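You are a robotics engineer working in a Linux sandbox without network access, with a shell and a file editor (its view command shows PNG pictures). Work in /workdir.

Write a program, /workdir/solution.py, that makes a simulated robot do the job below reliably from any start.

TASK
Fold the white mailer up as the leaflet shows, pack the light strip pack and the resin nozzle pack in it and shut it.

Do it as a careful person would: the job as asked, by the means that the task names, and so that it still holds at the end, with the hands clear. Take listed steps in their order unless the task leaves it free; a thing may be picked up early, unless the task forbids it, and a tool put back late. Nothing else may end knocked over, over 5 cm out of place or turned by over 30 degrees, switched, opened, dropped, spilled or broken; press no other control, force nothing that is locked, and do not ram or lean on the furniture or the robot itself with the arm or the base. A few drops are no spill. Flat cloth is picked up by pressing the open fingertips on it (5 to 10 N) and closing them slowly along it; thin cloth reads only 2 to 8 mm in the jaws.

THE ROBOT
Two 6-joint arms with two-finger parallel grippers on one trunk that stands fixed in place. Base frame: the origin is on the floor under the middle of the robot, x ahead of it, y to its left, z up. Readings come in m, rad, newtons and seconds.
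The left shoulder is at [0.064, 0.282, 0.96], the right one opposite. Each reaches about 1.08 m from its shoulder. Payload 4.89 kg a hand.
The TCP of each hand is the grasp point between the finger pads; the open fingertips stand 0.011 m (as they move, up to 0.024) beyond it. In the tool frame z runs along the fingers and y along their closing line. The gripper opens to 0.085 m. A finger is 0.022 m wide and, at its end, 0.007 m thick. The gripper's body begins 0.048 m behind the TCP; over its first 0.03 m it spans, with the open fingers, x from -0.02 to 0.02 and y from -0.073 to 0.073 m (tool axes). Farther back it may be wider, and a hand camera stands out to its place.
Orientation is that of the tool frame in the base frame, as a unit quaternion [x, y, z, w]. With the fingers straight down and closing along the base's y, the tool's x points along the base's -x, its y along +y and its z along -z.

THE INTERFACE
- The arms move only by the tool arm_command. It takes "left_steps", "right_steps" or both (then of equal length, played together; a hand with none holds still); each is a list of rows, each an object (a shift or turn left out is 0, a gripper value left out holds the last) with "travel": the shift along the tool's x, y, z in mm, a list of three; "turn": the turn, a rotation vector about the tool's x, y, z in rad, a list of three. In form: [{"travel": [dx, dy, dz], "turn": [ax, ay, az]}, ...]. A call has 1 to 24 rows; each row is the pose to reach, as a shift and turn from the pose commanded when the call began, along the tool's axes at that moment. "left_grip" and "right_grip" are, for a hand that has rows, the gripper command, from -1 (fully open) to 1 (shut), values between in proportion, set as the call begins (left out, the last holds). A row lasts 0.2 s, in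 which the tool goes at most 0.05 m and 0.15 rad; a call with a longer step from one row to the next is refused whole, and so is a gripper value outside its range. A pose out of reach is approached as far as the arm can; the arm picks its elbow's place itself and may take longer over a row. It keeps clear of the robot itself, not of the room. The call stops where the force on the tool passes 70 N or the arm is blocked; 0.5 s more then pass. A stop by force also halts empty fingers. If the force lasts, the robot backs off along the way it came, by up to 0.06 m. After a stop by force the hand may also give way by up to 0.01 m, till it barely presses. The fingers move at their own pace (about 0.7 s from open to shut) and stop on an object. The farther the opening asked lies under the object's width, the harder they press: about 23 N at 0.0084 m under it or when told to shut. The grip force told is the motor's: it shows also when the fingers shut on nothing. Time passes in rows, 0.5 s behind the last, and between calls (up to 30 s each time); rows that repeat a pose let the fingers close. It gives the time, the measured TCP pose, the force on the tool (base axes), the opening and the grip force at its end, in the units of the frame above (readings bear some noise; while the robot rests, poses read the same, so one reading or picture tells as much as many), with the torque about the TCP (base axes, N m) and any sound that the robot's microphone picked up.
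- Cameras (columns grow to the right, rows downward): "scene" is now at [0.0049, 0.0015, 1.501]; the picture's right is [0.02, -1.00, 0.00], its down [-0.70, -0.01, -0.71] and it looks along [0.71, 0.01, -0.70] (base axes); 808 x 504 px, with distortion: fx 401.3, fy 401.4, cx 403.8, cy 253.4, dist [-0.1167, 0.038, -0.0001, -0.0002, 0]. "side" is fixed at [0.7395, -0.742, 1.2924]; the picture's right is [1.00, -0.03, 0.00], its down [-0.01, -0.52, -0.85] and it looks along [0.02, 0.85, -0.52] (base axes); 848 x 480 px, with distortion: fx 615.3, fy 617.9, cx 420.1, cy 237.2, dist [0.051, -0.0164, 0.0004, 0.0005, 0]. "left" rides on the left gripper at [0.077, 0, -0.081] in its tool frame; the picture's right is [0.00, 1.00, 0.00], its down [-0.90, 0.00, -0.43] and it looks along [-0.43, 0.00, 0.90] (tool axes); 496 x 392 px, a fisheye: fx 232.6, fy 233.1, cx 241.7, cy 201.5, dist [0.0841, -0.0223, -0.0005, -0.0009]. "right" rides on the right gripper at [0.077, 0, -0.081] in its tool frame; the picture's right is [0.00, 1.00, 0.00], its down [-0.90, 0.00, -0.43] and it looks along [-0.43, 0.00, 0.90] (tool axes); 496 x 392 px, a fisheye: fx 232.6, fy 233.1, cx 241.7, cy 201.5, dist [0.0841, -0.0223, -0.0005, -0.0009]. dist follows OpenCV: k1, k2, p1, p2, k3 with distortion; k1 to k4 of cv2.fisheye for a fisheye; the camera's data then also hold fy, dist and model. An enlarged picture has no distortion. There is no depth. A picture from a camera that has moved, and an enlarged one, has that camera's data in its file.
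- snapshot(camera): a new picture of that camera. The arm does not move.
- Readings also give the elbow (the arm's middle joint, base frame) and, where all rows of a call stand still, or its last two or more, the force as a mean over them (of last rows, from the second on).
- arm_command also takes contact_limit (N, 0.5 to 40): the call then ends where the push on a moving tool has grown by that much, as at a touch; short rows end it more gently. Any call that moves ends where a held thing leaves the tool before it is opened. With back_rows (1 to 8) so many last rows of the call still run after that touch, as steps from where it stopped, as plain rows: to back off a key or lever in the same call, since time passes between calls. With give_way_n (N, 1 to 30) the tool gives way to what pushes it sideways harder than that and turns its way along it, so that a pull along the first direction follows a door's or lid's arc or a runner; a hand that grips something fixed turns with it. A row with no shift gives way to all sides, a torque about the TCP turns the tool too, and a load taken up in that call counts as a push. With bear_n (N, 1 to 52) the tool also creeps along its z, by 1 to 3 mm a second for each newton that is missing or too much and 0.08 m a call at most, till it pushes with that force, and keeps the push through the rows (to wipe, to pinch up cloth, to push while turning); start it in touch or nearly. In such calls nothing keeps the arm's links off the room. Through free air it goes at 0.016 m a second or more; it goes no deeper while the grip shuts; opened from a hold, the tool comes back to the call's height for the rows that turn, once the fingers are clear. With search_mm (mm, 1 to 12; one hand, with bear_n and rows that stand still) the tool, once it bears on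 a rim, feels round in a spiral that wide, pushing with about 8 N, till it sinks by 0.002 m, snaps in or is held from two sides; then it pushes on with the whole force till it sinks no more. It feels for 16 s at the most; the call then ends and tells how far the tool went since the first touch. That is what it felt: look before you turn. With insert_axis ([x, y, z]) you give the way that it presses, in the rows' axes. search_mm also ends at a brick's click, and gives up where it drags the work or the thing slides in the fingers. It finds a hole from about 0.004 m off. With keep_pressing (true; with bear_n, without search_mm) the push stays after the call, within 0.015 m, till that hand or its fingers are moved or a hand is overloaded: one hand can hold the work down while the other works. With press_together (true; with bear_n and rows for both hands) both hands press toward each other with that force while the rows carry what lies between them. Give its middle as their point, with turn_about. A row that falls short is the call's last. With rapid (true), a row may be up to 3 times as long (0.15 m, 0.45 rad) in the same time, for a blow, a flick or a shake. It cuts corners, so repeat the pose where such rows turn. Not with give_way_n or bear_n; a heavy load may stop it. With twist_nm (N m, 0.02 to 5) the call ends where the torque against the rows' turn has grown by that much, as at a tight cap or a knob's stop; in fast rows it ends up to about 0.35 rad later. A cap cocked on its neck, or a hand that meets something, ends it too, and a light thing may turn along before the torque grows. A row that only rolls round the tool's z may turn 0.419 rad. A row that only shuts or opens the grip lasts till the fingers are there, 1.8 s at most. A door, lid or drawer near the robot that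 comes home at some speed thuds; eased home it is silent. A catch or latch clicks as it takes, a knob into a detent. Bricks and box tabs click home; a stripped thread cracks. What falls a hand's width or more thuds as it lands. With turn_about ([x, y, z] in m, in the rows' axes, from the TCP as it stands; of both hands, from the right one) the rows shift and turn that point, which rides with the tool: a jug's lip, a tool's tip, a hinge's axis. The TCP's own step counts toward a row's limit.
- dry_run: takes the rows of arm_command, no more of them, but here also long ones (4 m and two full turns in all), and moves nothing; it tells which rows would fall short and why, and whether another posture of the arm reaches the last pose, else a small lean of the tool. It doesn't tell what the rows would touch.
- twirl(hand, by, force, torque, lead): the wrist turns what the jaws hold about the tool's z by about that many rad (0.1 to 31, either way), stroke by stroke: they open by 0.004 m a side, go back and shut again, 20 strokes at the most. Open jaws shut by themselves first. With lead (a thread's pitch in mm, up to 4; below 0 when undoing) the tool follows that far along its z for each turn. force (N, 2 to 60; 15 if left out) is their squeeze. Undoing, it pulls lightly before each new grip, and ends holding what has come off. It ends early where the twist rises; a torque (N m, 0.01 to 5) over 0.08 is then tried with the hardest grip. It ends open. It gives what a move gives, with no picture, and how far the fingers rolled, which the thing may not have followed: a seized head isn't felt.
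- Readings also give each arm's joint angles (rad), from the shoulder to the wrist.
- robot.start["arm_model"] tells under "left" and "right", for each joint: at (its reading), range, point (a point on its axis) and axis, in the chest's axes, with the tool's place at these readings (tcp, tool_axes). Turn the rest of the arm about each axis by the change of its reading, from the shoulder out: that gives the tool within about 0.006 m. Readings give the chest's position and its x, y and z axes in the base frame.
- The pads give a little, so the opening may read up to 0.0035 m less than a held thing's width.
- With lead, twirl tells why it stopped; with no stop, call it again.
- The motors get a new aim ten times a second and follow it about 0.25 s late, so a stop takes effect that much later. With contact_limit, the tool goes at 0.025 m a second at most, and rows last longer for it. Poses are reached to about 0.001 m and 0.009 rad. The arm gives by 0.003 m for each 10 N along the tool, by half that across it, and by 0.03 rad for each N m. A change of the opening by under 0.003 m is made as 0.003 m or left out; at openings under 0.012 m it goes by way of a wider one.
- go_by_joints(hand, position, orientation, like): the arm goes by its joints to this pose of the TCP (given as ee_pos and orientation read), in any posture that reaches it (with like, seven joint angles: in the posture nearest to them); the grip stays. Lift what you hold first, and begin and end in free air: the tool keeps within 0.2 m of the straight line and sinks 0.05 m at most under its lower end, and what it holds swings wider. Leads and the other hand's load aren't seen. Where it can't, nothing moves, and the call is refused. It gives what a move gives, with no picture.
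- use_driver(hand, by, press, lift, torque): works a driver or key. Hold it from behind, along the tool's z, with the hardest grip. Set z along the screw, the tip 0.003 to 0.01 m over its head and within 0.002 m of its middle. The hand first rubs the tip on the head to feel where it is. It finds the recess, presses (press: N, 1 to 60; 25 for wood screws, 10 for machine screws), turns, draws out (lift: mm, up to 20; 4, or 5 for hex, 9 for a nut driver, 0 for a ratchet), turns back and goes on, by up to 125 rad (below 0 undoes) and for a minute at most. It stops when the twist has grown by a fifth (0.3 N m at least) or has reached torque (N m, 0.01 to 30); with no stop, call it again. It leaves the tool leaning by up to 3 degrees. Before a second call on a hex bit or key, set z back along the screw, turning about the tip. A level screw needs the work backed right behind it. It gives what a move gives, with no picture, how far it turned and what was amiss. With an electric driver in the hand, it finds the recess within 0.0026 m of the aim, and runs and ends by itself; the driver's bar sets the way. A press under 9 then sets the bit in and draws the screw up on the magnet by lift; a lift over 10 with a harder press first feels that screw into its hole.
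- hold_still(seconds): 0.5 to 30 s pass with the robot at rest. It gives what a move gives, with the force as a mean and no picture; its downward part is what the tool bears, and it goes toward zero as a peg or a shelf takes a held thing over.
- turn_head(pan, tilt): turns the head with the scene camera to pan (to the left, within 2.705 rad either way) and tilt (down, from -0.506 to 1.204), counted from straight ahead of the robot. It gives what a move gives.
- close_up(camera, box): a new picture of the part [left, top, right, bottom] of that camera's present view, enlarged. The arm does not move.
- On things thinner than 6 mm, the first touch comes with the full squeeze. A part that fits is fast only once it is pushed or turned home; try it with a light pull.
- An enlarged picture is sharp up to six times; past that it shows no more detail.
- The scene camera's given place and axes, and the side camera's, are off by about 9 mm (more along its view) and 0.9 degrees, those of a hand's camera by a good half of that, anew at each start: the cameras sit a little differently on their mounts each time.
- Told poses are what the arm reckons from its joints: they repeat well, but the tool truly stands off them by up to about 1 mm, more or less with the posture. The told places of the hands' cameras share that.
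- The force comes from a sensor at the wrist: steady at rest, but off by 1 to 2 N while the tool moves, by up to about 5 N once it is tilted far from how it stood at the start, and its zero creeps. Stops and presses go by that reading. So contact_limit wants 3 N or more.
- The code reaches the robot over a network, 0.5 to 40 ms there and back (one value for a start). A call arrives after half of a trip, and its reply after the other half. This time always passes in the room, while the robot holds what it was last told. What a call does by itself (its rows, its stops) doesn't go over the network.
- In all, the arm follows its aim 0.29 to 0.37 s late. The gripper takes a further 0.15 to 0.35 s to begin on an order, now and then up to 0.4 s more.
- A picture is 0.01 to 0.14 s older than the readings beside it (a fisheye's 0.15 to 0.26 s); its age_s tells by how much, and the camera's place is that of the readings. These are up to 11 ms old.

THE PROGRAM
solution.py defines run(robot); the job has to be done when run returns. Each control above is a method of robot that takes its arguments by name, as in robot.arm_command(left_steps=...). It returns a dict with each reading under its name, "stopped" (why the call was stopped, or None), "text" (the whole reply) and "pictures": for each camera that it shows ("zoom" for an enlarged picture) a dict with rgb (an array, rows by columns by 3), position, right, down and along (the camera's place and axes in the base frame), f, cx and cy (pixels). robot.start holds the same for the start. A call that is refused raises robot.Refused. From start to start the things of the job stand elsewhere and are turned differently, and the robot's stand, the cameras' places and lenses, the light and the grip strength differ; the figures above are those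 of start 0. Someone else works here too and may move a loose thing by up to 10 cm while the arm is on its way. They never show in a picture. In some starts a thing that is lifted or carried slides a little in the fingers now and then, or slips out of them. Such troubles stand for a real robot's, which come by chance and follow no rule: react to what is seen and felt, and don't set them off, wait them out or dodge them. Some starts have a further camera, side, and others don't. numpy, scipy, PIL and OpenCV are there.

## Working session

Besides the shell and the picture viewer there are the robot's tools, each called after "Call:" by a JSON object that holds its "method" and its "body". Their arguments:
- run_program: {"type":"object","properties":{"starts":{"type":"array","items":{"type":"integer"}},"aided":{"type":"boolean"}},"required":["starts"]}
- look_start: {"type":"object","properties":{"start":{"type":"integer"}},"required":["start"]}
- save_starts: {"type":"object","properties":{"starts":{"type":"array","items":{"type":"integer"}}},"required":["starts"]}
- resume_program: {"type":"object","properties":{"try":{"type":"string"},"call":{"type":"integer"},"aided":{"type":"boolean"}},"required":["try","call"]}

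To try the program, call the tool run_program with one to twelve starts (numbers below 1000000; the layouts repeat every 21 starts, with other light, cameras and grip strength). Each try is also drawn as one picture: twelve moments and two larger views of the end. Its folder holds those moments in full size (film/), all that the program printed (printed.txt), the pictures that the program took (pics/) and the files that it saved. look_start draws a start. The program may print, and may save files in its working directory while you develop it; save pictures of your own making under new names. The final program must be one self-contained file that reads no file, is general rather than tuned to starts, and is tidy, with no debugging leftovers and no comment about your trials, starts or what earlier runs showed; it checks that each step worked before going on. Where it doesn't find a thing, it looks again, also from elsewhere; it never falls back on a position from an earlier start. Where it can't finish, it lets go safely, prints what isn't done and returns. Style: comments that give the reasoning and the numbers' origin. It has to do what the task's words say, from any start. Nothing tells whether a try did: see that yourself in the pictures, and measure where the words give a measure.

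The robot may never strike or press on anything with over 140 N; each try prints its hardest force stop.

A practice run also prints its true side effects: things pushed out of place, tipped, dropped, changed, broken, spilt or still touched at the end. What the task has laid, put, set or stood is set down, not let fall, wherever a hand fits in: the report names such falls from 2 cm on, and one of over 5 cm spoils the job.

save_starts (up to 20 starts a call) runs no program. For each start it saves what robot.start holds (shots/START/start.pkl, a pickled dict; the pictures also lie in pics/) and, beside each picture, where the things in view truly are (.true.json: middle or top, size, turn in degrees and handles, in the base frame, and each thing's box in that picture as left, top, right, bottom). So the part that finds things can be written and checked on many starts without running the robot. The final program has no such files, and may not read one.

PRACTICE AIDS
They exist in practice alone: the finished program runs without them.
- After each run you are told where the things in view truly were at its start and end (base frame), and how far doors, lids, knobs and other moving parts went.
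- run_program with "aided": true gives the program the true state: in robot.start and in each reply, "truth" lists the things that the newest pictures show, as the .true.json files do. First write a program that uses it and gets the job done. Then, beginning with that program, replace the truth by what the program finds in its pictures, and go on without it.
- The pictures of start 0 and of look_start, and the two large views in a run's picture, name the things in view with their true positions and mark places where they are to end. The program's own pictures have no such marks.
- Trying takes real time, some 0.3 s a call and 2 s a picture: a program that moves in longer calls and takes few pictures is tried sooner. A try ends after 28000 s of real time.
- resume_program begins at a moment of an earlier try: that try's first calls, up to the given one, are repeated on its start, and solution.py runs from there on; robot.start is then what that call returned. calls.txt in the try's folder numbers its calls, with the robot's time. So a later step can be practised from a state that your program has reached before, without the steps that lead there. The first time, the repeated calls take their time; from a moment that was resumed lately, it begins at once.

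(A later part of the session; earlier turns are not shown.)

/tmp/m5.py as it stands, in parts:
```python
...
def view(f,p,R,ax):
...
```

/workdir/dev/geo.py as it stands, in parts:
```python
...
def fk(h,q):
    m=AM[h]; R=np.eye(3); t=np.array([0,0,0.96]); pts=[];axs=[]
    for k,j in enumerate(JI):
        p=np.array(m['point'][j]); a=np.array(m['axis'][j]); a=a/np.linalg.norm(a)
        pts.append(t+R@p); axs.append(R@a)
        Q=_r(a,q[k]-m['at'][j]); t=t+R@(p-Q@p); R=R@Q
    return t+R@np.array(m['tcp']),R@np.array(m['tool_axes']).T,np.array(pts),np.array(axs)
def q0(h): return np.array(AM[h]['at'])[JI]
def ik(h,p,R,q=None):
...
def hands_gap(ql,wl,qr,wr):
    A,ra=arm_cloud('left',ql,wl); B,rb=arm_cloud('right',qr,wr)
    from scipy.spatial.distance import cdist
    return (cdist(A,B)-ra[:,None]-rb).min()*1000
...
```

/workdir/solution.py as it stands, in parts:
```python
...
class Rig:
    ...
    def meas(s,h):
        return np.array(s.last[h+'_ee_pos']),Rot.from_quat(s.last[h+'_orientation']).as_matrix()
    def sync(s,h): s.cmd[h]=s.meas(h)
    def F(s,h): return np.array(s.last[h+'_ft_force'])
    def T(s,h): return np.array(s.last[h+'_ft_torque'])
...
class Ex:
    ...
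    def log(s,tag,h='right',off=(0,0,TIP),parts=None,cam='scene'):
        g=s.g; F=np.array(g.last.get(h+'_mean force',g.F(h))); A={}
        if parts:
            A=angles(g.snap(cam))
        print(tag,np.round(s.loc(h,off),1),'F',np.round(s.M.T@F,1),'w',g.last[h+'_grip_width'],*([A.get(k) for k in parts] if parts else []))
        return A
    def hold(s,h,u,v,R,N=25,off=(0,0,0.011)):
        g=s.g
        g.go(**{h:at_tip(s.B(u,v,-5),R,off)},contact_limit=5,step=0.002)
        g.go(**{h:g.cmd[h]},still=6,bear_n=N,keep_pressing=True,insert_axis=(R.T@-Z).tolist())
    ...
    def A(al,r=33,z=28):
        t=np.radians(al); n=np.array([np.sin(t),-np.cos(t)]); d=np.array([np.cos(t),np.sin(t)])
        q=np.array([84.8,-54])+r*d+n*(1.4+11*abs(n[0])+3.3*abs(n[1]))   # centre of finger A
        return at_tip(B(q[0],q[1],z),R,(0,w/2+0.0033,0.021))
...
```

```bash
mkdir -p /workdir/src && cd /workdir && cat > src/a_core.py <<'E'
import re

import cv2
import numpy as np
from scipy.spatial.transform import Rotation

U, V, Z = np.eye(3)
RIGHT, LEFT = 1, -1
HAND = {RIGHT: "right", LEFT: "left"}


class Trouble(Exception):
    """A step did not work and cannot be put right."""


def unit(v):
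    return np.asarray(v, float) / np.linalg.norm(v)


def turn(axis, degrees):
    return Rotation.from_rotvec(unit(axis) * np.radians(degrees)).as_matrix()


def rotvec(matrix):
    return Rotation.from_matrix(matrix).as_rotvec()


def cos_sin(degrees):
    return np.cos(np.radians(degrees)), np.sin(np.radians(degrees))


def between(a, b, t):
    """The pose a fraction t of the way from pose a to pose b."""
    swing = Rotation.from_rotvec(rotvec(a[1].T @ b[1]) * t).as_matrix()
    return a[0] + (b[0] - a[0]) * t, a[1] @ swing


class Frame:
    """A frame lying on the table: origin in base mm, yaw of its u axis in degrees."""

    def __init__(self, origin, yaw):
        self.origin = np.array(origin, float)
        self.yaw = yaw
        self.axes = turn(Z, yaw)

    def point(self, local):
        return self.origin + np.asarray(local, float) @ self.axes.T

    def local(self, point):
        return (np.asarray(point, float) - self.origin) @ self.axes

    def pose(self, local, side):
        """Poses are written for the right hand; the left hand gets their mirror image."""
        mirror = np.diag([side, 1, 1])
        return self.point(mirror @ local[0]), self.axes @ mirror @ local[1] @ np.diag([1, side, 1])

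    def local_pose(self, pose, side):
        mirror = np.diag([side, 1, 1])
        return mirror @ self.local(pose[0]), mirror @ self.axes.T @ pose[1] @ np.diag([1, side, 1])


def attitude(out=0, back=0, spin=0):
    """Tool axes. At zero the fingers point down and close along u, the camera faces the robot.

    The hand spins about the vertical (camera outward), then leans back (+v) and outward (+u).
    """
    return turn(V, out) @ turn(U, -back) @ turn(Z, spin) @ np.column_stack([-V, -U, -Z])


def tip_depth(opening):
    """How far the fingertips stand beyond the TCP; they swing on 57.5 mm links."""
    return np.sqrt(57.5 ** 2 - (opening / 2 - 5.6) ** 2) - 33.2


def tips_at(point, axes, opening=0, across=0):
    """The pose that puts the fingertips' middle (or a point `across` from it) at `point`."""
    return np.asarray(point, float) - axes @ [0, across, tip_depth(opening)], axes


# Corners of the shut fingers around the middle of their tip: pads, then their backing.
FINGERTIP = np.array([(i * x, j * y, z) for x, y, z in ((11, 6.5, 0), (7.5, 10, -6), (7.5, 12.5, -10))
                      for i in (1, -1) for j in (1, -1)])


def touching(point, push, axes):
    """The pose in which the shut fingertip just meets the card whose mid-plane holds `point`."""
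    return tips_at(point - push * ((FINGERTIP @ axes.T @ push).max() + CARD / 2), axes)


class Hands:
    """Moves both hands through poses given in the base frame (mm)."""

    def __init__(self, robot):
        self.robot = robot
        self.reply = robot.start
        self.aim = {side: self.pose(side) for side in HAND}

    def read(self, side, name):
        return self.reply[f"{HAND[side]}_{name}"]

    def pose(self, side):
        return (np.array(self.read(side, "ee_pos")) * 1000,
                Rotation.from_quat(self.read(side, "orientation")).as_matrix())

    def opening(self, side):
        return self.read(side, "grip_width") * 1000

    def force(self, side):
        return np.array(self.reply.get(f"{HAND[side]}_mean force", self.read(side, "ft_force")))

    def wait(self, seconds):
        self.reply = self.robot.hold_still(seconds=seconds)

    def call(self, rows, openings, options):
        """One arm_command. Returns why it stopped, or None."""
        arguments = dict(options)
        for side, poses in rows.items():
            origin, axes = self.aim[side]
            arguments[f"{HAND[side]}_steps"] = [
                {"travel": (axes.T @ (p - origin)).tolist(), "turn": rotvec(axes.T @ r).tolist()}
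                for p, r in poses]
            if side in openings:
                arguments[f"{HAND[side]}_grip"] = float(np.clip(1 - openings[side] / 42.5, -1, 1))
        self.reply = self.robot.arm_command(**arguments)
        why = self.reply["stopped"]
        for side, poses in rows.items():
            if why and "row's line" in why:
                row = int(re.search(r"row (\d+)", why).group(1))
                a, b = ([self.aim[side]] + poses)[row - 1:row + 1]
                way = b[0] - a[0]
                along = (self.pose(side)[0] - a[0]) @ way / max(way @ way, 1e-9)
                self.aim[side] = a[0] + along * way, between(a, b, np.clip(along, 0, 1))[1]
            elif why or "bear_n" in options:
                self.aim[side] = self.pose(side)
            else:
                self.aim[side] = poses[-1]
        return why

    def move(self, ways, openings=None, step=40, still=0, **options):
        """Runs the hands through their waypoints together. True if a contact_limit ended it."""
        rows = {side: [] for side in ways}
        last = {side: self.aim[side] for side in ways}
        for i in range(max(map(len, ways.values()))):
            goal = {side: way[min(i, len(way) - 1)] for side, way in ways.items()}
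            count = 1 + int(max(max(np.linalg.norm(goal[side][0] - last[side][0]) / step,
                                    np.linalg.norm(rotvec(last[side][1].T @ goal[side][1])) / 0.13)
                                for side in ways))
            for side in ways:
                rows[side] += [between(last[side], goal[side], (k + 1) / count) for k in range(count)]
            last = goal
        rows = {side: poses + poses[-1:] * still for side, poses in rows.items()}
        while any(rows.values()):
            why = self.call({side: poses[:24] for side, poses in rows.items()}, openings or {}, options)
            done = 24
            if why and "as much as was asked" in why:
                return True
            if why and "left the tool" in why:
                # Letting go of card that was only pressed on is reported in this way, too.
                done = int(re.search(r"row (\d+)", why).group(1))
                rest = {side: poses[done - 1:] for side, poses in rows.items()}
                return self.move(rest, openings, step + 1, **options)
            if why:
                raise Trouble(f"a hand was stopped ({why})")
            rows = {side: poses[done:] for side, poses in rows.items()}
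        return False


CARD = 2.8
E
cat > src/c_stages.py <<'E'


class Job:
    def __init__(self, robot):
        self.hands = Hands(robot)
        self.box = None

    # ---- moves in the mailer's frame; u counts toward the side of the hand that moves

    def go(self, side, *poses, opening=None, **options):
        way = [self.box.pose(pose, side) for pose in poses] or [self.hands.aim[side]]
        return self.hands.move({side: way}, None if opening is None else {side: opening}, **options)

    def here(self, side, shift=(0, 0, 0)):
        point, axes = self.box.local_pose(self.hands.aim[side], side)
        return point + shift, axes

    def bear(self, side, force, *poses, **options):
        down = self.hands.aim[side][1].T @ -Z
        self.go(side, *poses, bear_n=force, insert_axis=down.tolist(), **options)

    def travel(self, side, pose, opening, height=200):
        """Up, across and down again."""
        start = self.here(side)
        lifted = [(np.array([p[0], p[1], max(p[2], height)]), r) for p, r in (start, pose)]
        self.go(side, lifted[0])
        self.go(side, lifted[1], pose, opening=opening)

    def hold(self, side, u, v, axes, opening, force=30, height=200):
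        self.travel(side, tips_at((u, v, 12), axes, opening), opening, height)
        self.press(side, force)

    def press(self, side, force):
        if not self.go(side, self.here(side, (0, 0, -18)), step=3, contact_limit=6):
            raise Trouble("the holding hand found nothing to press on")
        self.bear(side, force, still=5, keep_pressing=True)

    def let_go(self, side):
        self.hands.aim[side] = self.hands.pose(side)
        self.go(side, self.here(side, (0, 0, 20)), step=8)

    # ---- step 2

    def crease_back(self):
        self.hold(LEFT, 40, 92, attitude(out=25, spin=90), 36)

        def under(angle):
            c, s = cos_sin(angle)
            return touching(np.array([30, 54 - 152 * c, 1.4 + 152 * s]), s * V + c * Z,
                            attitude(out=15, back=-50 + max(angle - 30, 0) * 0.3))

        self.travel(RIGHT, tips_at((30, -150, -25), under(0)[1]), 0)
        self.go(RIGHT, *[under(a) for a in np.linspace(-9, 75, 12)], step=12, still=2)
        self.log('base up', RIGHT)
        self.go(RIGHT, *[under(a) for a in np.linspace(75, 25, 6)], step=20)
        self.go(RIGHT, self.here(RIGHT, (0, -45, 0)))
        self.log('base rests', RIGHT)
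        self.hold(RIGHT, 85, 15, attitude(), 85, height=220)
        self.let_go(LEFT)
        self.go(LEFT, self.here(LEFT, (60, 0, 140)))
        self.log('back creased', RIGHT)

    def front_wall(self, top=150):
        def push(angle):
            c, s = cos_sin(angle)
            return touching(np.array([35, -54 - 48 * c, 1.4 + 48 * s]), s * V + c * Z,
                            attitude(out=25, back=np.interp(angle, (30, 130), (-50, -5))))

        self.travel(LEFT, tips_at((35, -150, -25), push(0)[1]), 0)
        self.go(LEFT, *[push(a) for a in np.linspace(-25, top, 18)], step=8, still=3)
        self.log('front over', LEFT)
        self.hands.wait(12)
        self.log('front dwell', LEFT)
        self.go(LEFT, *[push(a) for a in np.linspace(top, 65, 8)], step=12)
        self.log('front rests', LEFT)

    def back_wall(self, top=150):
        self.let_go(RIGHT)
        self.go(RIGHT, self.here(RIGHT, (100, 0, 100)))
        self.hold(LEFT, 185, 12, attitude(out=15, spin=90), 55, force=38, height=150)

        def push(angle, radius, u, out):
            c, s = cos_sin(angle)
            return touching(np.array([u, 54 + radius * c, 1.4 + radius * s]), -s * V + c * Z,
                            attitude(out=out, back=np.interp(angle, (60, 140), (15, 0))))

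        self.travel(RIGHT, push(25, 180, 130, 60), 0)
        self.go(RIGHT, push(25, 180, 50, 60), step=20)
        self.log('behind tuck', RIGHT)
        way = [push(a, np.interp(a, (25, 95, 122), (180, 150, 50)), np.interp(a, (25, 95, 122), (50, 50, 0)),
                    np.interp(a, (60, 122), (60, 20))) for a in np.linspace(25, top, 28)]
        self.go(RIGHT, *way, step=12, still=3)
        self.log('back over', RIGHT)
        self.hands.wait(12)
        self.log('back dwell', RIGHT)
        self.go(RIGHT, *way[::-1][:19], step=15)
        self.log('back rests', RIGHT)
        self.go(RIGHT, self.here(RIGHT, (120, 0, 0)))
E
cat > dev/aid.py <<'E'


np.set_printoptions(precision=1, suppress=True, linewidth=200)
SHORT={'front wall':'front','back wall':'back','lid':'lid','tuck flap':'tuck'}
for s_,n_ in (('right ','R'),('left ','L')):
    for a_,b_ in (('front ear','fe'),('back ear','be'),('lid wing','wing'),('outer wall','out'),('wall top','top'),('inner wall','in')): SHORT[s_+a_]=n_+b_
def t_angles(r):
    return {SHORT.get(t['name'].replace('white mailer ',''),t['name']):t['now'] for t in r.get('truth',[]) if 'now' in t}
def t_thing(r,name='white mailer'):
    for t in r.get('truth',[]):
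        if t['name']==name: return t
def t_frame(r):
    m=t_thing(r); return Frame([m['centre'][0]*1000,m['centre'][1]*1000,730],m['yaw'])
def _log(self,tag,side=RIGHT,box=None):
    H=self.hands; p,R=self.box.local_pose(H.pose(side),side); w=H.opening(side)
    F=self.box.axes.T@H.force(side)*[side,1,1]
    r=H.robot.close_up(camera='scene',box=box or self.view())
    m=t_thing(r); A=t_angles(r); self.A=A
    d='' if m is None else ' box %s %.0f t%s'%(self.box.local(np.array(m['centre'])*1000).round().astype(int),m['yaw']-self.box.yaw,m['tilt'])
    print(f"{tag}: tip",p+R@[0,0,tip_depth(w)],'e',p-self.here(side)[0],'F',F,'w%.1f'%w+d,' '.join(f'{k}={v:.0f}' for k,v in A.items() if abs(v)>=1),flush=True)
    self.truth=r
def _view(self):
    c=self.hands.robot.snapshot(camera='scene')['pictures']['scene'] if not hasattr(self,'cam0') else self.cam0
    self.cam0=c
    P=self.box.point([0,10,50])/1000-c['position']; x=c['cx']+c['f']*(P@c['right'])/(P@c['along']); y=c['cy']+c['f']*(P@c['down'])/(P@c['along'])
    return [int(x-100),int(y-75),int(x+100),int(y+55)]
def _look(self):
    r=self.hands.robot.snapshot(camera='scene'); self.box=t_frame(r); self.A=t_angles(r); self.truth=r
Job.log=_log; Job.view=_view; Job.look=_look
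E
cat > dev/build.py <<'E'
import sys,glob
src=''.join(open(f).read() for f in sorted(glob.glob('/workdir/src/*.py')))
for f in sys.argv[1:]: src+=open('/workdir/dev/'+f).read()
open('/workdir/solution.py','w').write(src)
compile(src,'solution.py','exec')
E
cat > dev/m1.py <<'E'

def run(robot):
    j=Job(robot); j.look(); edge=585
    j.go(RIGHT,j.here(RIGHT,(0,0,10)))
    for k in range(3):
        goal=Frame([edge+25,-30,730],-90)
        if np.linalg.norm(goal.origin-j.box.origin)<3 and abs(goal.yaw-j.box.yaw)<1.5: break
        j.hold(LEFT,0,50,attitude(),85,force=12,height=100)
        p=j.here(LEFT); j.box=goal
        j.hands.aim[LEFT]=j.hands.pose(LEFT)
        j.bear(LEFT,12,p,step=10,still=3)
        j.let_go(LEFT); j.log('dragged',LEFT); j.look()
    j.crease_back(); j.look()
    j.front_wall(); j.look()
    j.back_wall()
E
cat > dev/fake.py <<'E'
"""Kinematic stand-in: checks reach, joint limits and the gap between the arms."""
import numpy as np, sys
sys.path.insert(0,'/workdir/dev')
import geo
from scipy.spatial.transform import Rotation as Rot
class Fake:
    Refused=Exception
    def __init__(s):
        s.q={h:geo.q0(h) for h in ('left','right')}; s.p={h:geo.fk(h,s.q[h])[:2] for h in s.q}; s.w={h:85. for h in s.q}
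        s.start=s.rep(None); s.stat()
    def stat(s): s.gap=1e9; s.err=0; s.lim=9; s.sing=9; s.rows=0
    def rep(s,why):
        d={'stopped':why,'text':''}
        for h in s.q:
            d[h+'_ee_pos']=s.p[h][0].tolist(); d[h+'_orientation']=Rot.from_matrix(s.p[h][1]).as_quat().tolist()
            d[h+'_grip_width']=s.w[h]/1000; d[h+'_ft_force']=[0,0,0]; d[h+'_joint angles']=np.insert(s.q[h],2,0).tolist()
        return d
    def hold_still(s,seconds): return s.rep(None)
    def arm_command(s,**k):
        hs=[h for h in s.q if h+'_steps' in k]; p0=dict(s.p); n=len(k[hs[0]+'_steps']); why=None
        for h in hs:
            if h+'_grip' in k: s.w[h]=(1-k[h+'_grip'])*42.5
        if 'contact_limit' in k: n=(n+1)//2; why="stopped in row %d: as much as was asked; row's line"%n
        for i in range(n):
            for h in hs:
                r=k[h+'_steps'][i]; p=p0[h][0]+p0[h][1]@np.array(r['travel'])/1000; R=p0[h][1]@Rot.from_rotvec(r['turn']).as_matrix()
                assert np.linalg.norm(p-s.p[h][0])<0.05 and np.linalg.norm(Rot.from_matrix(R@s.p[h][1].T).as_rotvec())<0.15
                s.p[h]=(p,R); s.q[h],e,l=geo.ik(h,p,R,s.q[h]); s.err=max(s.err,e); s.lim=min(s.lim,l); s.sing=min(s.sing,abs(np.sin(s.q[h][4])))
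            s.rows+=1
            if i%2==0 or i==n-1: s.gap=min(s.gap,geo.hands_gap(s.q['left'],s.w['left'],s.q['right'],s.w['right']))
        return s.rep(why)
def load():
    import glob
    ns={}; exec(''.join(open(f).read() for f in sorted(glob.glob('/workdir/src/*.py'))),ns)
    def log(self,tag,side=1,box=None):
        r=self.hands.robot; print('  %-14s gap %4.0f err %4.1f lim %.2f sing %.2f elbow %.2f %.2f'%(tag,r.gap,r.err*1000,r.lim,r.sing,r.q['left'][2],r.q['right'][2])); r.stat()
    ns['Job'].log=log; ns['Job'].look=lambda s:None
    return ns
E
python3 - <<'E'
import sys; sys.path.insert(0,'dev')
import fake
ns=fake.load()
for c in ((610,-115),(705,50),(705,-115)):
    print(c); j=ns['Job'](fake.Fake()); j.box=ns['Frame']([*c,730],-90)
    j.crease_back(); j.front_wall(); j.back_wall()
E
```

```text
(610, -115)
  base up        gap   96 err  0.1 lim 0.23 sing 0.92 elbow 1.36 2.24
  base rests     gap   96 err  0.0 lim 0.31 sing 0.99 elbow 1.36 2.56
  back creased   gap   59 err  0.1 lim 0.26 sing 0.91 elbow 1.39 1.85
  front over     gap   41 err  0.1 lim 0.70 sing 0.89 elbow 1.73 1.85
  front dwell    gap 1000000000 err  0.0 lim 9.00 sing 9.00 elbow 1.73 1.85
  front rests    gap   41 err  0.1 lim 0.81 sing 0.94 elbow 2.05 1.85
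  behind tuck    gap   89 err  0.1 lim 0.61 sing 0.60 elbow 1.78 0.79
  back over      gap  132 err  0.1 lim 0.76 sing 0.60 elbow 1.78 1.85
  back dwell     gap 1000000000 err  0.0 lim 9.00 sing 9.00 elbow 1.78 1.85
  back rests     gap  132 err  0.0 lim 1.01 sing 0.64 elbow 1.78 1.27
(705, 50)
  base up        gap   96 err  0.0 lim 0.72 sing 0.91 elbow 1.27 1.72
  base rests     gap   96 err  0.0 lim 0.81 sing 0.95 elbow 1.27 2.05
  back creased   gap   59 err  0.1 lim 0.79 sing 0.91 elbow 1.25 1.29
  front over     gap   41 err  0.1 lim 0.50 sing 0.84 elbow 1.72 1.29
  front dwell    gap 1000000000 err  0.0 lim 9.00 sing 9.00 elbow 1.72 1.29
  front rests    gap   41 err  0.1 lim 0.70 sing 0.91 elbow 2.17 1.29
  behind tuck    gap   89 err 35.2 lim 0.05 sing 0.52 elbow 1.65 0.09
  back over      gap  132 err 34.0 lim -0.03 sing 0.52 elbow 1.65 1.30
  back dwell     gap 1000000000 err  0.0 lim 9.00 sing 9.00 elbow 1.65 1.30
  back rests     gap  132 err  0.0 lim 0.69 sing 0.57 elbow 1.65 0.73
(705, -115)
  base up        gap   96 err  0.0 lim 0.43 sing 0.92 elbow 0.98 1.99
  base rests     gap   96 err  0.0 lim 0.50 sing 0.99 elbow 0.98 2.37
  back creased   gap   59 err  0.1 lim 0.46 sing 0.91 elbow 1.02 1.55
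  front over     gap   41 err  0.1 lim 0.85 sing 0.89 elbow 1.46 1.55
  front dwell    gap 1000000000 err  0.0 lim 9.00 sing 9.00 elbow 1.46 1.55
  front rests    gap   41 err  0.1 lim 1.00 sing 0.93 elbow 1.86 1.55
  behind tuck    gap   89 err 40.4 lim 0.00 sing 0.59 elbow 1.48 0.04
  back over      gap  132 err 25.8 lim 0.00 sing 0.59 elbow 1.48 1.55
  back dwell     gap 1000000000 err  0.0 lim 9.00 sing 9.00 elbow 1.48 1.55
  back rests     gap  132 err  0.0 lim 0.77 sing 0.64 elbow 1.48 0.80
```

```bash
cd /workdir && python3 - <<'E'
s=open('src/c_stages.py').read()
s=s.replace("back=np.interp(angle, (60, 140), (15, 0))","back=np.interp(angle, (40, 100), (-15, 0))").replace("push(25, 180, 130, 60)","push(28, 180, 130, 60)").replace("push(25, 180, 50, 60)","push(28, 180, 50, 60)").replace("np.linspace(25, top, 28)","np.linspace(28, top, 28)")
open('src/c_stages.py','w').write(s)
E
python3 dev/build.py aid.py m1.py
```

```text
(no output)
```

Call:
{"method": "run_program", "body": {"starts": [18], "aided": true}}

```text
start 18: the program crashed; ended at 60 s after 35 calls; force stops 0; side effects: mailer back is still touched; mailer lid is still touched; picture: runs/014_start18/film.png
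truly, at the start (base frame, m): white mailer middle [0.736, -0.046, 0.731], turned -88.0 degrees; light strip pack middle [0.85, -0.219, 0.738], turned 156.0 degrees; white mailer inside top [0.74, -0.046, 0.733], turned -88.0 degrees; resin nozzle pack middle [0.882, -0.322, 0.738], turned 66.0 degrees; white mailer left front ear middle [0.649, 0.059, 0.731], turned to -0.0 degrees (shut 90.0, open 0.0); white mailer left wall top middle [0.73, 0.105, 0.731], turned to 0.0 degrees (shut 90.0, open 0.0); white mailer left inner wall middle [0.728, 0.137, 0.731], turned to 0.0 degrees (shut 90.0, open 0.0); white mailer left outer wall middle [0.731, 0.072, 0.731], turned to -0.0 degrees (shut 90.0, open 0.0); white mailer front wall middle [0.652, -0.049, 0.731], turned to 0.0 degrees (shut 90.0, open 0.0); white mailer right inner wall middle [0.743, -0.229, 0.731], turned to 0.0 degrees (shut 90.0, open 0.0); white mailer right wall top middle [0.742, -0.197, 0.731], turned to 0.0 degrees (shut 90.0, open 0.0); white mailer left back ear middle [0.813, 0.066, 0.731], turned to 0.0 degrees (shut 90.0, open 0.0); white mailer right front ear middle [0.658, -0.158, 0.731], turned to -0.0 degrees (shut 90.0, open 0.0); white mailer right outer wall middle [0.74, -0.164, 0.731], turned to -0.0 degrees (shut 90.0, open 0.0); white mailer back wall middle [0.819, -0.043, 0.731], turned to -0.0 degrees (shut 90.0, open 0.0); white mailer right back ear middle [0.822, -0.151, 0.731], turned to 0.0 degrees (shut 90.0, open 0.0)
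truly, at the end (base frame, m): white mailer middle [0.61, -0.031, 0.732], turned -90.0 degrees; light strip pack middle [0.85, -0.219, 0.738], turned 156.0 degrees; white mailer inside top [0.614, -0.031, 0.733], turned -90.0 degrees; resin nozzle pack middle [0.882, -0.322, 0.738], turned 66.0 degrees; white mailer back wall middle [0.694, -0.031, 0.731], turned to -0.0 degrees (shut 90.0, open 0.0); white mailer left back ear middle [0.692, 0.077, 0.732], turned to 0.1 degrees (shut 90.0, open 0.0); white mailer right outer wall middle [0.611, -0.149, 0.732], turned to 0.0 degrees (shut 90.0, open 0.0); white mailer right wall top middle [0.611, -0.182, 0.732], turned to -0.0 degrees (shut 90.0, open 0.0); white mailer right back ear middle [0.693, -0.14, 0.732], turned to 0.1 degrees (shut 90.0, open 0.0); white mailer left lid wing middle [0.776, 0.067, 0.732], turned to 0.0 degrees (shut 90.0, open 0.0); white mailer lid middle [0.776, -0.031, 0.731], turned to 0.0 degrees (shut 90.0, open 0.0); white mailer right front ear middle [0.528, -0.14, 0.732], turned to 0.0 degrees (shut 90.0, open 0.0); white mailer right inner wall middle [0.611, -0.214, 0.732], turned to -0.0 degrees (shut 90.0, open 0.0); white mailer left outer wall middle [0.61, 0.087, 0.732], turned to 0.0 degrees (shut 90.0, open 0.0); white mailer left wall top middle [0.61, 0.12, 0.732], turned to 0.0 degrees (shut 90.0, open 0.0); white mailer front wall middle [0.527, -0.031, 0.732], turned to 0.0 degrees (shut 90.0, open 0.0)
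truly, parts that move: white mailer left front ear turns from 90 (shut) to 0 (open) degrees: -0 at the start, -0 to 0.1 on the way, 0 at the end; white mailer left wall top turns from 90 (shut) to 0 (open) degrees: 0 at the start, 0 to 0 on the way, 0 at the end; white mailer left inner wall turns from 90 (shut) to 0 (open) degrees: 0 at the start, 0 to 0 on the way, 0 at the end; white mailer left outer wall turns from 90 (shut) to 0 (open) degrees: -0 at the start, -0 to 0.1 on the way, 0 at the end; white mailer front wall turns from 90 (shut) to 0 (open) degrees: 0 at the start, 0 to 0 on the way, 0 at the end; white mailer right inner wall turns from 90 (shut) to 0 (open) degrees: 0 at the start, 0 to 0 on the way, -0 at the end; white mailer right wall top turns from 90 (shut) to 0 (open) degrees: 0 at the start, 0 to 0 on the way, -0 at the end; white mailer left back ear turns from 90 (shut) to 0 (open) degrees: 0 at the start, 0 to 0.1 on the way, 0.1 at the end
dragged: tip [-0.3 53.1 19.2] e [0.3 0.  0.1] F [-0.3 -0.1 -0.8] w85.2 box [ 3 12  2] -1 t0 
dragged: tip [-0.2 49.8 15.6] e [ 0.4 -2.3 -6.7] F [ 0.3 -0.4 -0.4] w85.2 box [1 0 2] 0 t0 
base up: tip [ 30.3   2.3 195.1] e [ 0.4 -0.8 49.9] F [ 0.4 -1.9 -2.5] w0.0 box [0 0 2] 0 t0 
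base rests: tip [  30.2 -135.5  103.3] e [ 0.3 -0.9 50.1] F [ 0.3 -0.4 -2.9] w0.0 box [0 0 2] 0 t0 
Traceback (most recent call last):
  File "solution.py", line 308, in run
    j.crease_back(); j.look()
    ~~~~~~~~~~~~~^^
  File "solution.py", line 226, in crease_back
    self.hold(RIGHT, 85, 15, attitude(), 85, height=220)
    ~~~~~~~~~^^^^^^^^^^^^^^^^^^^^^^^^^^^^^^^^^^^^^^^^^^^
  File "solution.py", line 199, in hold
    self.press(side, force)
    ~~~~~~~~~~^^^^^^^^^^^^^
  File "solution.py", line 203, in press
    raise Trouble("the holding hand found nothing to press on")
<run_path>.Trouble: the holding hand found nothing to press on
```

```bash
cd /workdir && cat runs/014_start18/calls.txt | tr '\n' ';'; cat >> dev/aid.py <<'E'
_call=Hands.call
def _logged_call(self,rows,openings,options):
    why=_call(self,rows,openings,options)
    with open('calls.log','a') as f:
        extra=[l for l in self.reply['text'].split('\n') if not re.match(r'(left_|right_|time_s|chest|head|truth)',l)]
        f.write('t=%.1f %s n=%d %s %s e=%s | %s\n'%(self.reply['time_s'],list(rows),len(next(iter(rows.values()))),openings,{k:v for k,v in options.items() if k!='insert_axis'},[(self.pose(s)[0]-self.aim[s][0]).round(1).tolist() for s in rows],' '.join(extra)[:400]))
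    return why
Hands.call=_logged_call
E
sed -i 's/j.crease_back(); j.look()/j.crease_back(); j.look()/' dev/m1.py; python3 dev/build.py aid.py m1.py
```

```text
1 0.1 s snapshot;2 1.7 s arm_command;3 2.6 s arm_command;4 5.5 s arm_command;5 7.4 s arm_command;6 9.3 s arm_command;7 13.2 s arm_command;8 14.3 s arm_command;9 15.2 s arm_command;10 15.2 s snapshot;11 15.2 s close_up;12 15.2 s snapshot;13 16.4 s arm_command;14 17.7 s arm_command;15 19.4 s arm_command;16 21.3 s arm_command;17 23.0 s arm_command;18 24.3 s arm_command;19 24.3 s close_up;20 24.4 s snapshot;21 26.1 s arm_command;22 30.4 s arm_command;23 31.5 s arm_command;24 33.4 s arm_command;25 35.2 s arm_command;26 39.3 s arm_command;27 45.0 s arm_command;28 46.7 s arm_command;29 46.7 s close_up;30 49.6 s arm_command;31 51.6 s arm_command;32 51.7 s close_up;33 54.1 s arm_command;34 58.2 s arm_command;35 60.3 s arm_command;
```

View /workdir/runs/014_start18/film.png

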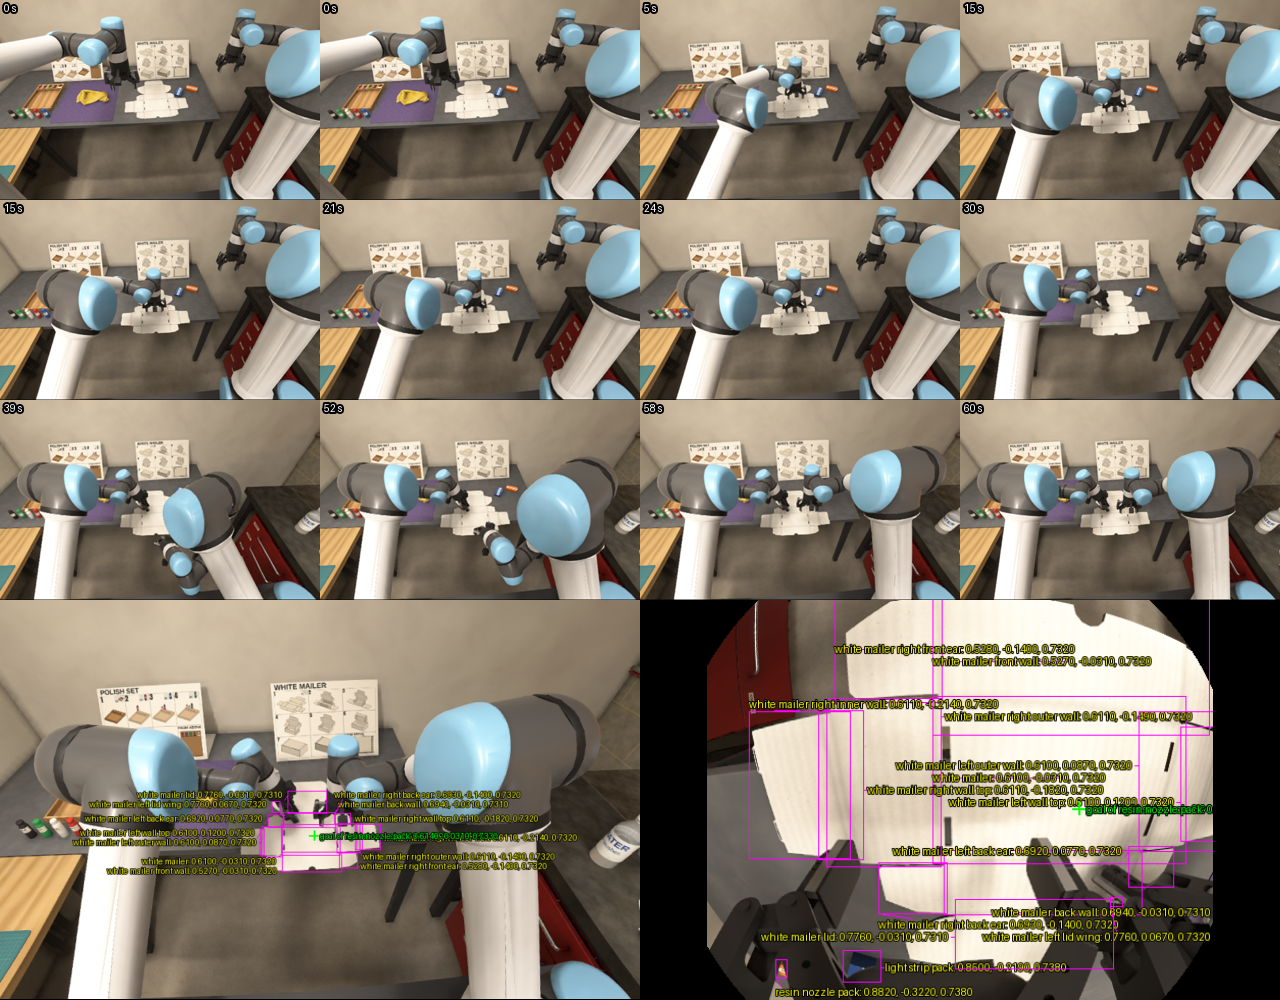

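Call:
{"method": "run_program", "body": {"starts": [18], "aided": true}}

```text
start 18: the program crashed; ended at 58 s after 35 calls; force stops 0; side effects: mailer back is still touched; picture: runs/015_start18/film.png
truly, at the start (base frame, m): white mailer middle [0.736, -0.046, 0.731], turned -88.0 degrees; light strip pack middle [0.85, -0.219, 0.738], turned 156.0 degrees; white mailer inside top [0.74, -0.046, 0.733], turned -88.0 degrees; resin nozzle pack middle [0.882, -0.322, 0.738], turned 66.0 degrees; white mailer left front ear middle [0.649, 0.059, 0.731], turned to -0.0 degrees (shut 90.0, open 0.0); white mailer left wall top middle [0.73, 0.105, 0.731], turned to 0.0 degrees (shut 90.0, open 0.0); white mailer left inner wall middle [0.728, 0.137, 0.731], turned to 0.0 degrees (shut 90.0, open 0.0); white mailer left outer wall middle [0.731, 0.072, 0.731], turned to -0.0 degrees (shut 90.0, open 0.0); white mailer front wall middle [0.652, -0.049, 0.731], turned to 0.0 degrees (shut 90.0, open 0.0); white mailer right inner wall middle [0.743, -0.229, 0.731], turned to 0.0 degrees (shut 90.0, open 0.0); white mailer right wall top middle [0.742, -0.197, 0.731], turned to 0.0 degrees (shut 90.0, open 0.0); white mailer left back ear middle [0.813, 0.066, 0.731], turned to 0.0 degrees (shut 90.0, open 0.0); white mailer right front ear middle [0.658, -0.158, 0.731], turned to -0.0 degrees (shut 90.0, open 0.0); white mailer right outer wall middle [0.74, -0.164, 0.731], turned to -0.0 degrees (shut 90.0, open 0.0); white mailer back wall middle [0.819, -0.043, 0.731], turned to -0.0 degrees (shut 90.0, open 0.0); white mailer right back ear middle [0.822, -0.151, 0.731], turned to 0.0 degrees (shut 90.0, open 0.0)
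truly, at the end (base frame, m): white mailer middle [0.61, -0.031, 0.732], turned -91.0 degrees; light strip pack middle [0.85, -0.219, 0.738], turned 156.0 degrees; white mailer inside top [0.614, -0.031, 0.733], turned -91.0 degrees; resin nozzle pack middle [0.882, -0.322, 0.738], turned 66.0 degrees; white mailer back wall middle [0.694, -0.032, 0.731], turned to -0.0 degrees (shut 90.0, open 0.0); white mailer left back ear middle [0.693, 0.077, 0.732], turned to 0.1 degrees (shut 90.0, open 0.0); white mailer right outer wall middle [0.609, -0.149, 0.732], turned to 0.0 degrees (shut 90.0, open 0.0); white mailer right wall top middle [0.609, -0.182, 0.732], turned to 0.0 degrees (shut 90.0, open 0.0); white mailer right back ear middle [0.691, -0.14, 0.732], turned to 0.1 degrees (shut 90.0, open 0.0); white mailer left lid wing middle [0.777, 0.066, 0.732], turned to 0.1 degrees (shut 90.0, open 0.0); white mailer lid middle [0.776, -0.032, 0.731], turned to 0.0 degrees (shut 90.0, open 0.0); white mailer right inner wall middle [0.609, -0.214, 0.732], turned to -0.0 degrees (shut 90.0, open 0.0); white mailer right front ear middle [0.527, -0.139, 0.732], turned to 0.0 degrees (shut 90.0, open 0.0); white mailer left outer wall middle [0.611, 0.087, 0.732], turned to 0.0 degrees (shut 90.0, open 0.0); white mailer left wall top middle [0.612, 0.12, 0.732], turned to -0.0 degrees (shut 90.0, open 0.0); white mailer front wall middle [0.527, -0.03, 0.732], turned to 0.0 degrees (shut 90.0, open 0.0)
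truly, parts that move: white mailer left front ear turns from 90 (shut) to 0 (open) degrees: -0 at the start, -0 to -0 on the way, 0 at the end; white mailer left wall top turns from 90 (shut) to 0 (open) degrees: 0 at the start, 0 to 0 on the way, -0 at the end; white mailer left inner wall turns from 90 (shut) to 0 (open) degrees: 0 at the start, 0 to 0 on the way, -0 at the end; white mailer left outer wall turns from 90 (shut) to 0 (open) degrees: -0 at the start, -0 to 0.1 on the way, 0 at the end; white mailer front wall turns from 90 (shut) to 0 (open) degrees: 0 at the start, 0 to 0 on the way, 0 at the end; white mailer right inner wall turns from 90 (shut) to 0 (open) degrees: 0 at the start, 0 to 0 on the way, -0 at the end; white mailer right wall top turns from 90 (shut) to 0 (open) degrees: 0 at the start, 0 to 0 on the way, 0 at the end; white mailer left back ear turns from 90 (shut) to 0 (open) degrees: 0 at the start, 0 to 0.1 on the way, 0.1 at the end
dragged: tip [-0.4 52.3 18.9] e [ 0.  -0.3 -0.3] F [-0.2  0.2 -0.9] w85.2 box [ 3 10  2] 0 t0 
dragged: tip [-0.  49.8 16. ] e [ 0.2 -2.6 -6.2] F [ 0.2 -0.4 -0.9] w85.2 box [1 0 2] 0 t0 
base up: tip [ 30.8   2.8 195.4] e [ 0.8 -0.4 50.2] F [ 0.4 -1.5 -1.6] w0.0 box [0 0 2] 0 t0 
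base rests: tip [  30.7 -134.7  103.1] e [ 0.7 -0.1 49.9] F [ 0.9  0.2 -3.1] w0.0 box [0 0 2] 0 t0 
Traceback (most recent call last):
  File "solution.py", line 316, in run
    j.crease_back(); j.look()
    ~~~~~~~~~~~~~^^
  File "solution.py", line 226, in crease_back
    self.hold(RIGHT, 85, 15, attitude(), 85, height=220)
    ~~~~~~~~~^^^^^^^^^^^^^^^^^^^^^^^^^^^^^^^^^^^^^^^^^^^
  File "solution.py", line 199, in hold
    self.press(side, force)
    ~~~~~~~~~~^^^^^^^^^^^^^
  File "solution.py", line 203, in press
    raise Trouble("the holding hand found nothing to press on")
<run_path>.Trouble: the holding hand found nothing to press on
```

```bash
cd /workdir; cut -c1-420 runs/015_start18/calls.log
```

```text
t=1.7 [1] n=1 {} {} e=[[-0.3, 0.1, 0.1]] | right joints allow a turn about the tool's z of: [3.142, -2.793]
t=2.6 [-1] n=1 {} {} e=[[0.0, 0.0, 0.0]] | left joints allow a turn about the tool's z of: [3.316, -2.618]
t=5.5 [-1] n=11 {-1: 85} {} e=[[-0.1, -0.5, -0.1]] | left joints allow a turn about the tool's z of: [3.491, -2.618]
t=7.4 [-1] n=7 {} {'contact_limit': 6} e=[[-0.4, -0.2, 0.0]] | left joints allow a turn about the tool's z of: [3.491, -2.618] stopped in row 7 (left hand): the force on the tool changed by as much as was asked; the commanded pose now lies on the row's line, as far along as the tool got
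t=9.3 [-1] n=6 {} {'bear_n': 12, 'keep_pressing': True} e=[[0.0, 0.0, 0.0]] | left joints allow a turn about the tool's z of: [3.491, -2.618]
t=13.2 [-1] n=16 {} {'bear_n': 12} e=[[0.0, 0.0, 0.0]] | left joints allow a turn about the tool's z of: [3.491, -2.443]
t=14.3 [-1] n=3 {} {} e=[[0.0, 0.0, 0.0]] | left joints allow a turn about the tool's z of: [3.491, -2.443] stopped in row 3 (left hand): the held thing left the tool; the commanded pose is now the measured one
t=15.2 [-1] n=1 {} {} e=[[-0.3, 0.0, -0.3]] | left joints allow a turn about the tool's z of: [3.491, -2.443]
t=16.4 [-1] n=2 {} {} e=[[-0.1, 0.0, 0.6]] | left joints allow a turn about the tool's z of: [3.491, -2.443]
t=17.7 [-1] n=3 {-1: 85} {} e=[[0.0, -0.1, -0.3]] | left joints allow a turn about the tool's z of: [3.491, -2.443]
t=19.6 [-1] n=7 {} {'contact_limit': 6} e=[[0.3, 0.3, 0.0]] | left joints allow a turn about the tool's z of: [3.491, -2.443] stopped in row 7 (left hand): the force on the tool changed by as much as was asked; the commanded pose now lies on the row's line, as far along as the tool got
t=21.4 [-1] n=6 {} {'bear_n': 12, 'keep_pressing': True} e=[[0.0, 0.0, 0.0]] | left joints allow a turn about the tool's z of: [3.491, -2.443]
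t=23.1 [-1] n=5 {} {'bear_n': 12} e=[[0.0, 0.0, 0.0]] | left joints allow a turn about the tool's z of: [3.491, -2.443]
t=24.4 [-1] n=3 {} {} e=[[-2.6, 0.2, -6.2]] | left joints allow a turn about the tool's z of: [3.491, -2.443]
t=26.2 [-1] n=5 {} {} e=[[-2.2, -0.6, -6.2]] | left joints allow a turn about the tool's z of: [3.491, -2.443]
t=30.5 [-1] n=18 {-1: 36} {} e=[[-2.5, -0.1, -4.7]] | left joints allow a turn about the tool's z of: [1.745, -4.363]
t=31.7 [-1] n=7 {} {'contact_limit': 6} e=[[-2.5, -0.1, 0.0]] | left joints allow a turn about the tool's z of: [1.745, -4.363] stopped in row 3 (left hand): the force on the tool changed by as much as was asked; the commanded pose now lies on the row's line, as far along as the tool got
t=33.6 [-1] n=6 {} {'bear_n': 30, 'keep_pressing': True} e=[[0.0, 0.0, 0.0]] | left joints allow a turn about the tool's z of: [1.745, -4.363]
t=35.4 [1] n=1 {} {} e=[[-0.6, -0.4, 0.1]] | right joints allow a turn about the tool's z of: [3.142, -2.793]
t=39.5 [1] n=18 {1: 0} {} e=[[-0.5, -0.4, 49.8]] | right hand out of reach, approached as far as the arm can: row 17 (row 17: the arm would meet the robot's body; short by 0.015 m and 0.0 rad) right joints allow a turn about the tool's z of: [2.443, -3.665]
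t=45.1 [1] n=24 {} {} e=[[-0.5, -0.1, 50.5]] | right joints allow a turn about the tool's z of: [2.443, -3.491]
t=46.8 [1] n=5 {} {} e=[[-0.4, -0.8, 50.2]] | right joints allow a turn about the tool's z of: [2.443, -3.491]
t=49.8 [1] n=11 {} {} e=[[-0.7, -0.1, 49.8]] | right joints allow a turn about the tool's z of: [2.443, -3.491]
t=50.9 [1] n=2 {} {} e=[[-0.1, -0.7, 49.9]] | right joints allow a turn about the tool's z of: [2.443, -3.665]
t=52.4 [1] n=4 {} {} e=[[-0.8, -0.6, 49.5]] | right joints allow a turn about the tool's z of: [2.443, -3.665]
t=55.5 [1] n=12 {1: 85} {} e=[[0.0, -0.4, 49.9]] | right joints allow a turn about the tool's z of: [2.618, -3.316]
t=57.6 [1] n=7 {} {'contact_limit': 6} e=[[-0.5, 0.1, 49.6]] | right joints allow a turn about the tool's z of: [2.618, -3.316]
```

```bash
cd /workdir && python3 - <<'E'
s=open('src/a_core.py').read()
s=s.replace('''        why = self.reply["stopped"]
''','''        why = self.reply["stopped"] or ("out of reach" if "out of reach" in self.reply["text"] else None)
''')
s=s.replace('''            elif why or "bear_n" in options:
                self.aim[side] = self.pose(side)
''','''            elif why:
                self.aim[side] = self.pose(side)
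            elif "bear_n" in options:
                self.aim[side] = np.r_[poses[-1][0][:2], self.pose(side)[0][2]], poses[-1][1]
''')
open('src/a_core.py','w').write(s)
s=open('src/c_stages.py').read()
s=s.replace('''        self.hands.aim[side] = self.hands.pose(side)
        self.go(side, self.here(side, (0, 0, 20)), step=8)
''','''        self.go(side, self.here(side, (0, 0, 30)), step=10)
        self.hands.aim[side] = self.hands.pose(side)
''')
open('src/c_stages.py','w').write(s)
E
cat > dev/m2.py <<'E'

def run(robot):
    j=Job(robot); H=j.hands
    for side in (RIGHT,LEFT):
      for out,back in ((15,-50),(30,-35),(45,-35),(45,-50),(25,-25)):
        line=[]
        for y in (-120,-35,50):
          for x in (450,480,510):
            f=Frame([x,y,730],-90); p,R=f.pose(tips_at((30,0,-25),attitude(out,back)),side); p0,R0=H.aim[side]
            rows=[{'travel':(R0.T@(q-p0)).tolist(),'turn':rotvec(R0.T@R).tolist()} for q in (p+[0,0,200],p)]
            r=robot.dry_run(**{HAND[side]+'_steps':rows}); t=r['text']
            m=re.search(r'short by ([\d.]+)',t); line.append(m.group(1) if m else 'ok')
          line.append('|')
        print(side,out,back,*line)
    print(t)
E
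python3 dev/build.py aid.py m2.py
```

```text
(no output)
```

Call:
{"method": "resume_program", "body": {"try": "015_start18", "call": 1}}

```text
start 18: the program ran to its end; ended at 2 s after 90 calls; force stops 0; side effects: none; picture: runs/016_start18/film.png
truly, at the start (base frame, m): white mailer middle [0.736, -0.046, 0.731], turned -88.0 degrees; light strip pack middle [0.85, -0.219, 0.738], turned 156.0 degrees; white mailer inside top [0.74, -0.046, 0.733], turned -88.0 degrees; resin nozzle pack middle [0.882, -0.322, 0.738], turned 66.0 degrees; white mailer left front ear middle [0.649, 0.059, 0.731], turned to -0.0 degrees (shut 90.0, open 0.0); white mailer left wall top middle [0.73, 0.105, 0.731], turned to 0.0 degrees (shut 90.0, open 0.0); white mailer left inner wall middle [0.728, 0.137, 0.731], turned to 0.0 degrees (shut 90.0, open 0.0); white mailer left outer wall middle [0.731, 0.072, 0.731], turned to -0.0 degrees (shut 90.0, open 0.0); white mailer front wall middle [0.652, -0.049, 0.731], turned to 0.0 degrees (shut 90.0, open 0.0); white mailer right inner wall middle [0.743, -0.229, 0.731], turned to 0.0 degrees (shut 90.0, open 0.0); white mailer right wall top middle [0.742, -0.197, 0.731], turned to 0.0 degrees (shut 90.0, open 0.0); white mailer left back ear middle [0.813, 0.066, 0.731], turned to 0.0 degrees (shut 90.0, open 0.0); white mailer right front ear middle [0.658, -0.158, 0.731], turned to -0.0 degrees (shut 90.0, open 0.0); white mailer right outer wall middle [0.74, -0.164, 0.731], turned to -0.0 degrees (shut 90.0, open 0.0); white mailer back wall middle [0.819, -0.043, 0.731], turned to -0.0 degrees (shut 90.0, open 0.0); white mailer right back ear middle [0.822, -0.151, 0.731], turned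 to 0.0 degrees (shut 90.0, open 0.0)
truly, at the end (base frame, m): white mailer middle [0.736, -0.046, 0.731], turned -88.0 degrees; light strip pack middle [0.85, -0.219, 0.738], turned 156.0 degrees; white mailer inside top [0.74, -0.046, 0.733], turned -88.0 degrees; resin nozzle pack middle [0.882, -0.322, 0.738], turned 66.0 degrees; white mailer left front ear middle [0.649, 0.059, 0.731], turned to -0.0 degrees (shut 90.0, open 0.0); white mailer left wall top middle [0.73, 0.105, 0.731], turned to 0.0 degrees (shut 90.0, open 0.0); white mailer left inner wall middle [0.728, 0.137, 0.731], turned to 0.0 degrees (shut 90.0, open 0.0); white mailer left outer wall middle [0.731, 0.072, 0.731], turned to -0.0 degrees (shut 90.0, open 0.0); white mailer front wall middle [0.652, -0.049, 0.731], turned to 0.0 degrees (shut 90.0, open 0.0); white mailer right inner wall middle [0.743, -0.229, 0.731], turned to 0.0 degrees (shut 90.0, open 0.0); white mailer right wall top middle [0.742, -0.197, 0.731], turned to 0.0 degrees (shut 90.0, open 0.0); white mailer left back ear middle [0.813, 0.066, 0.731], turned to 0.0 degrees (shut 90.0, open 0.0); white mailer right front ear middle [0.658, -0.158, 0.731], turned to -0.0 degrees (shut 90.0, open 0.0); white mailer right outer wall middle [0.74, -0.164, 0.731], turned to -0.0 degrees (shut 90.0, open 0.0); white mailer back wall middle [0.819, -0.043, 0.731], turned to -0.0 degrees (shut 90.0, open 0.0); white mailer right back ear middle [0.822, -0.151, 0.731], turned to 0.0 degrees (shut 90.0, open 0.0)
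truly, parts that move: white mailer left front ear turns from 90 (shut) to 0 (open) degrees: -0 at the start, -0 to -0 on the way, -0 at the end; white mailer left wall top turns from 90 (shut) to 0 (open) degrees: 0 at the start, 0 to 0 on the way, 0 at the end; white mailer left inner wall turns from 90 (shut) to 0 (open) degrees: 0 at the start, 0 to 0 on the way, 0 at the end; white mailer left outer wall turns from 90 (shut) to 0 (open) degrees: -0 at the start, -0 to -0 on the way, -0 at the end; white mailer front wall turns from 90 (shut) to 0 (open) degrees: 0 at the start, 0 to 0 on the way, 0 at the end; white mailer right inner wall turns from 90 (shut) to 0 (open) degrees: 0 at the start, 0 to 0 on the way, 0 at the end; white mailer right wall top turns from 90 (shut) to 0 (open) degrees: 0 at the start, 0 to 0 on the way, 0 at the end; white mailer left back ear turns from 90 (shut) to 0 (open) degrees: 0 at the start, 0 to 0 on the way, 0 at the end
1 15 -50 0.064 0.036 ok | 0.059 ok ok | 0.052 ok ok |
1 30 -35 ok ok ok | ok ok ok | ok ok ok |
1 45 -35 0.099 ok ok | ok ok ok | ok ok ok |
1 45 -50 0.157 0.059 ok | 0.107 ok ok | 0.101 ok ok |
1 25 -25 ok ok ok | ok ok ok | ok ok ok |
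-1 15 -50 0.045 ok ok | 0.052 ok ok | 0.059 ok ok |
-1 30 -35 ok ok ok | ok ok ok | ok ok ok |
-1 45 -35 ok ok ok | ok ok ok | ok ok ok |
-1 45 -50 ok ok ok | 0.101 ok ok | 0.107 ok ok |
-1 25 -25 ok ok ok | ok ok ok | ok ok ok |
every row is in reach
```

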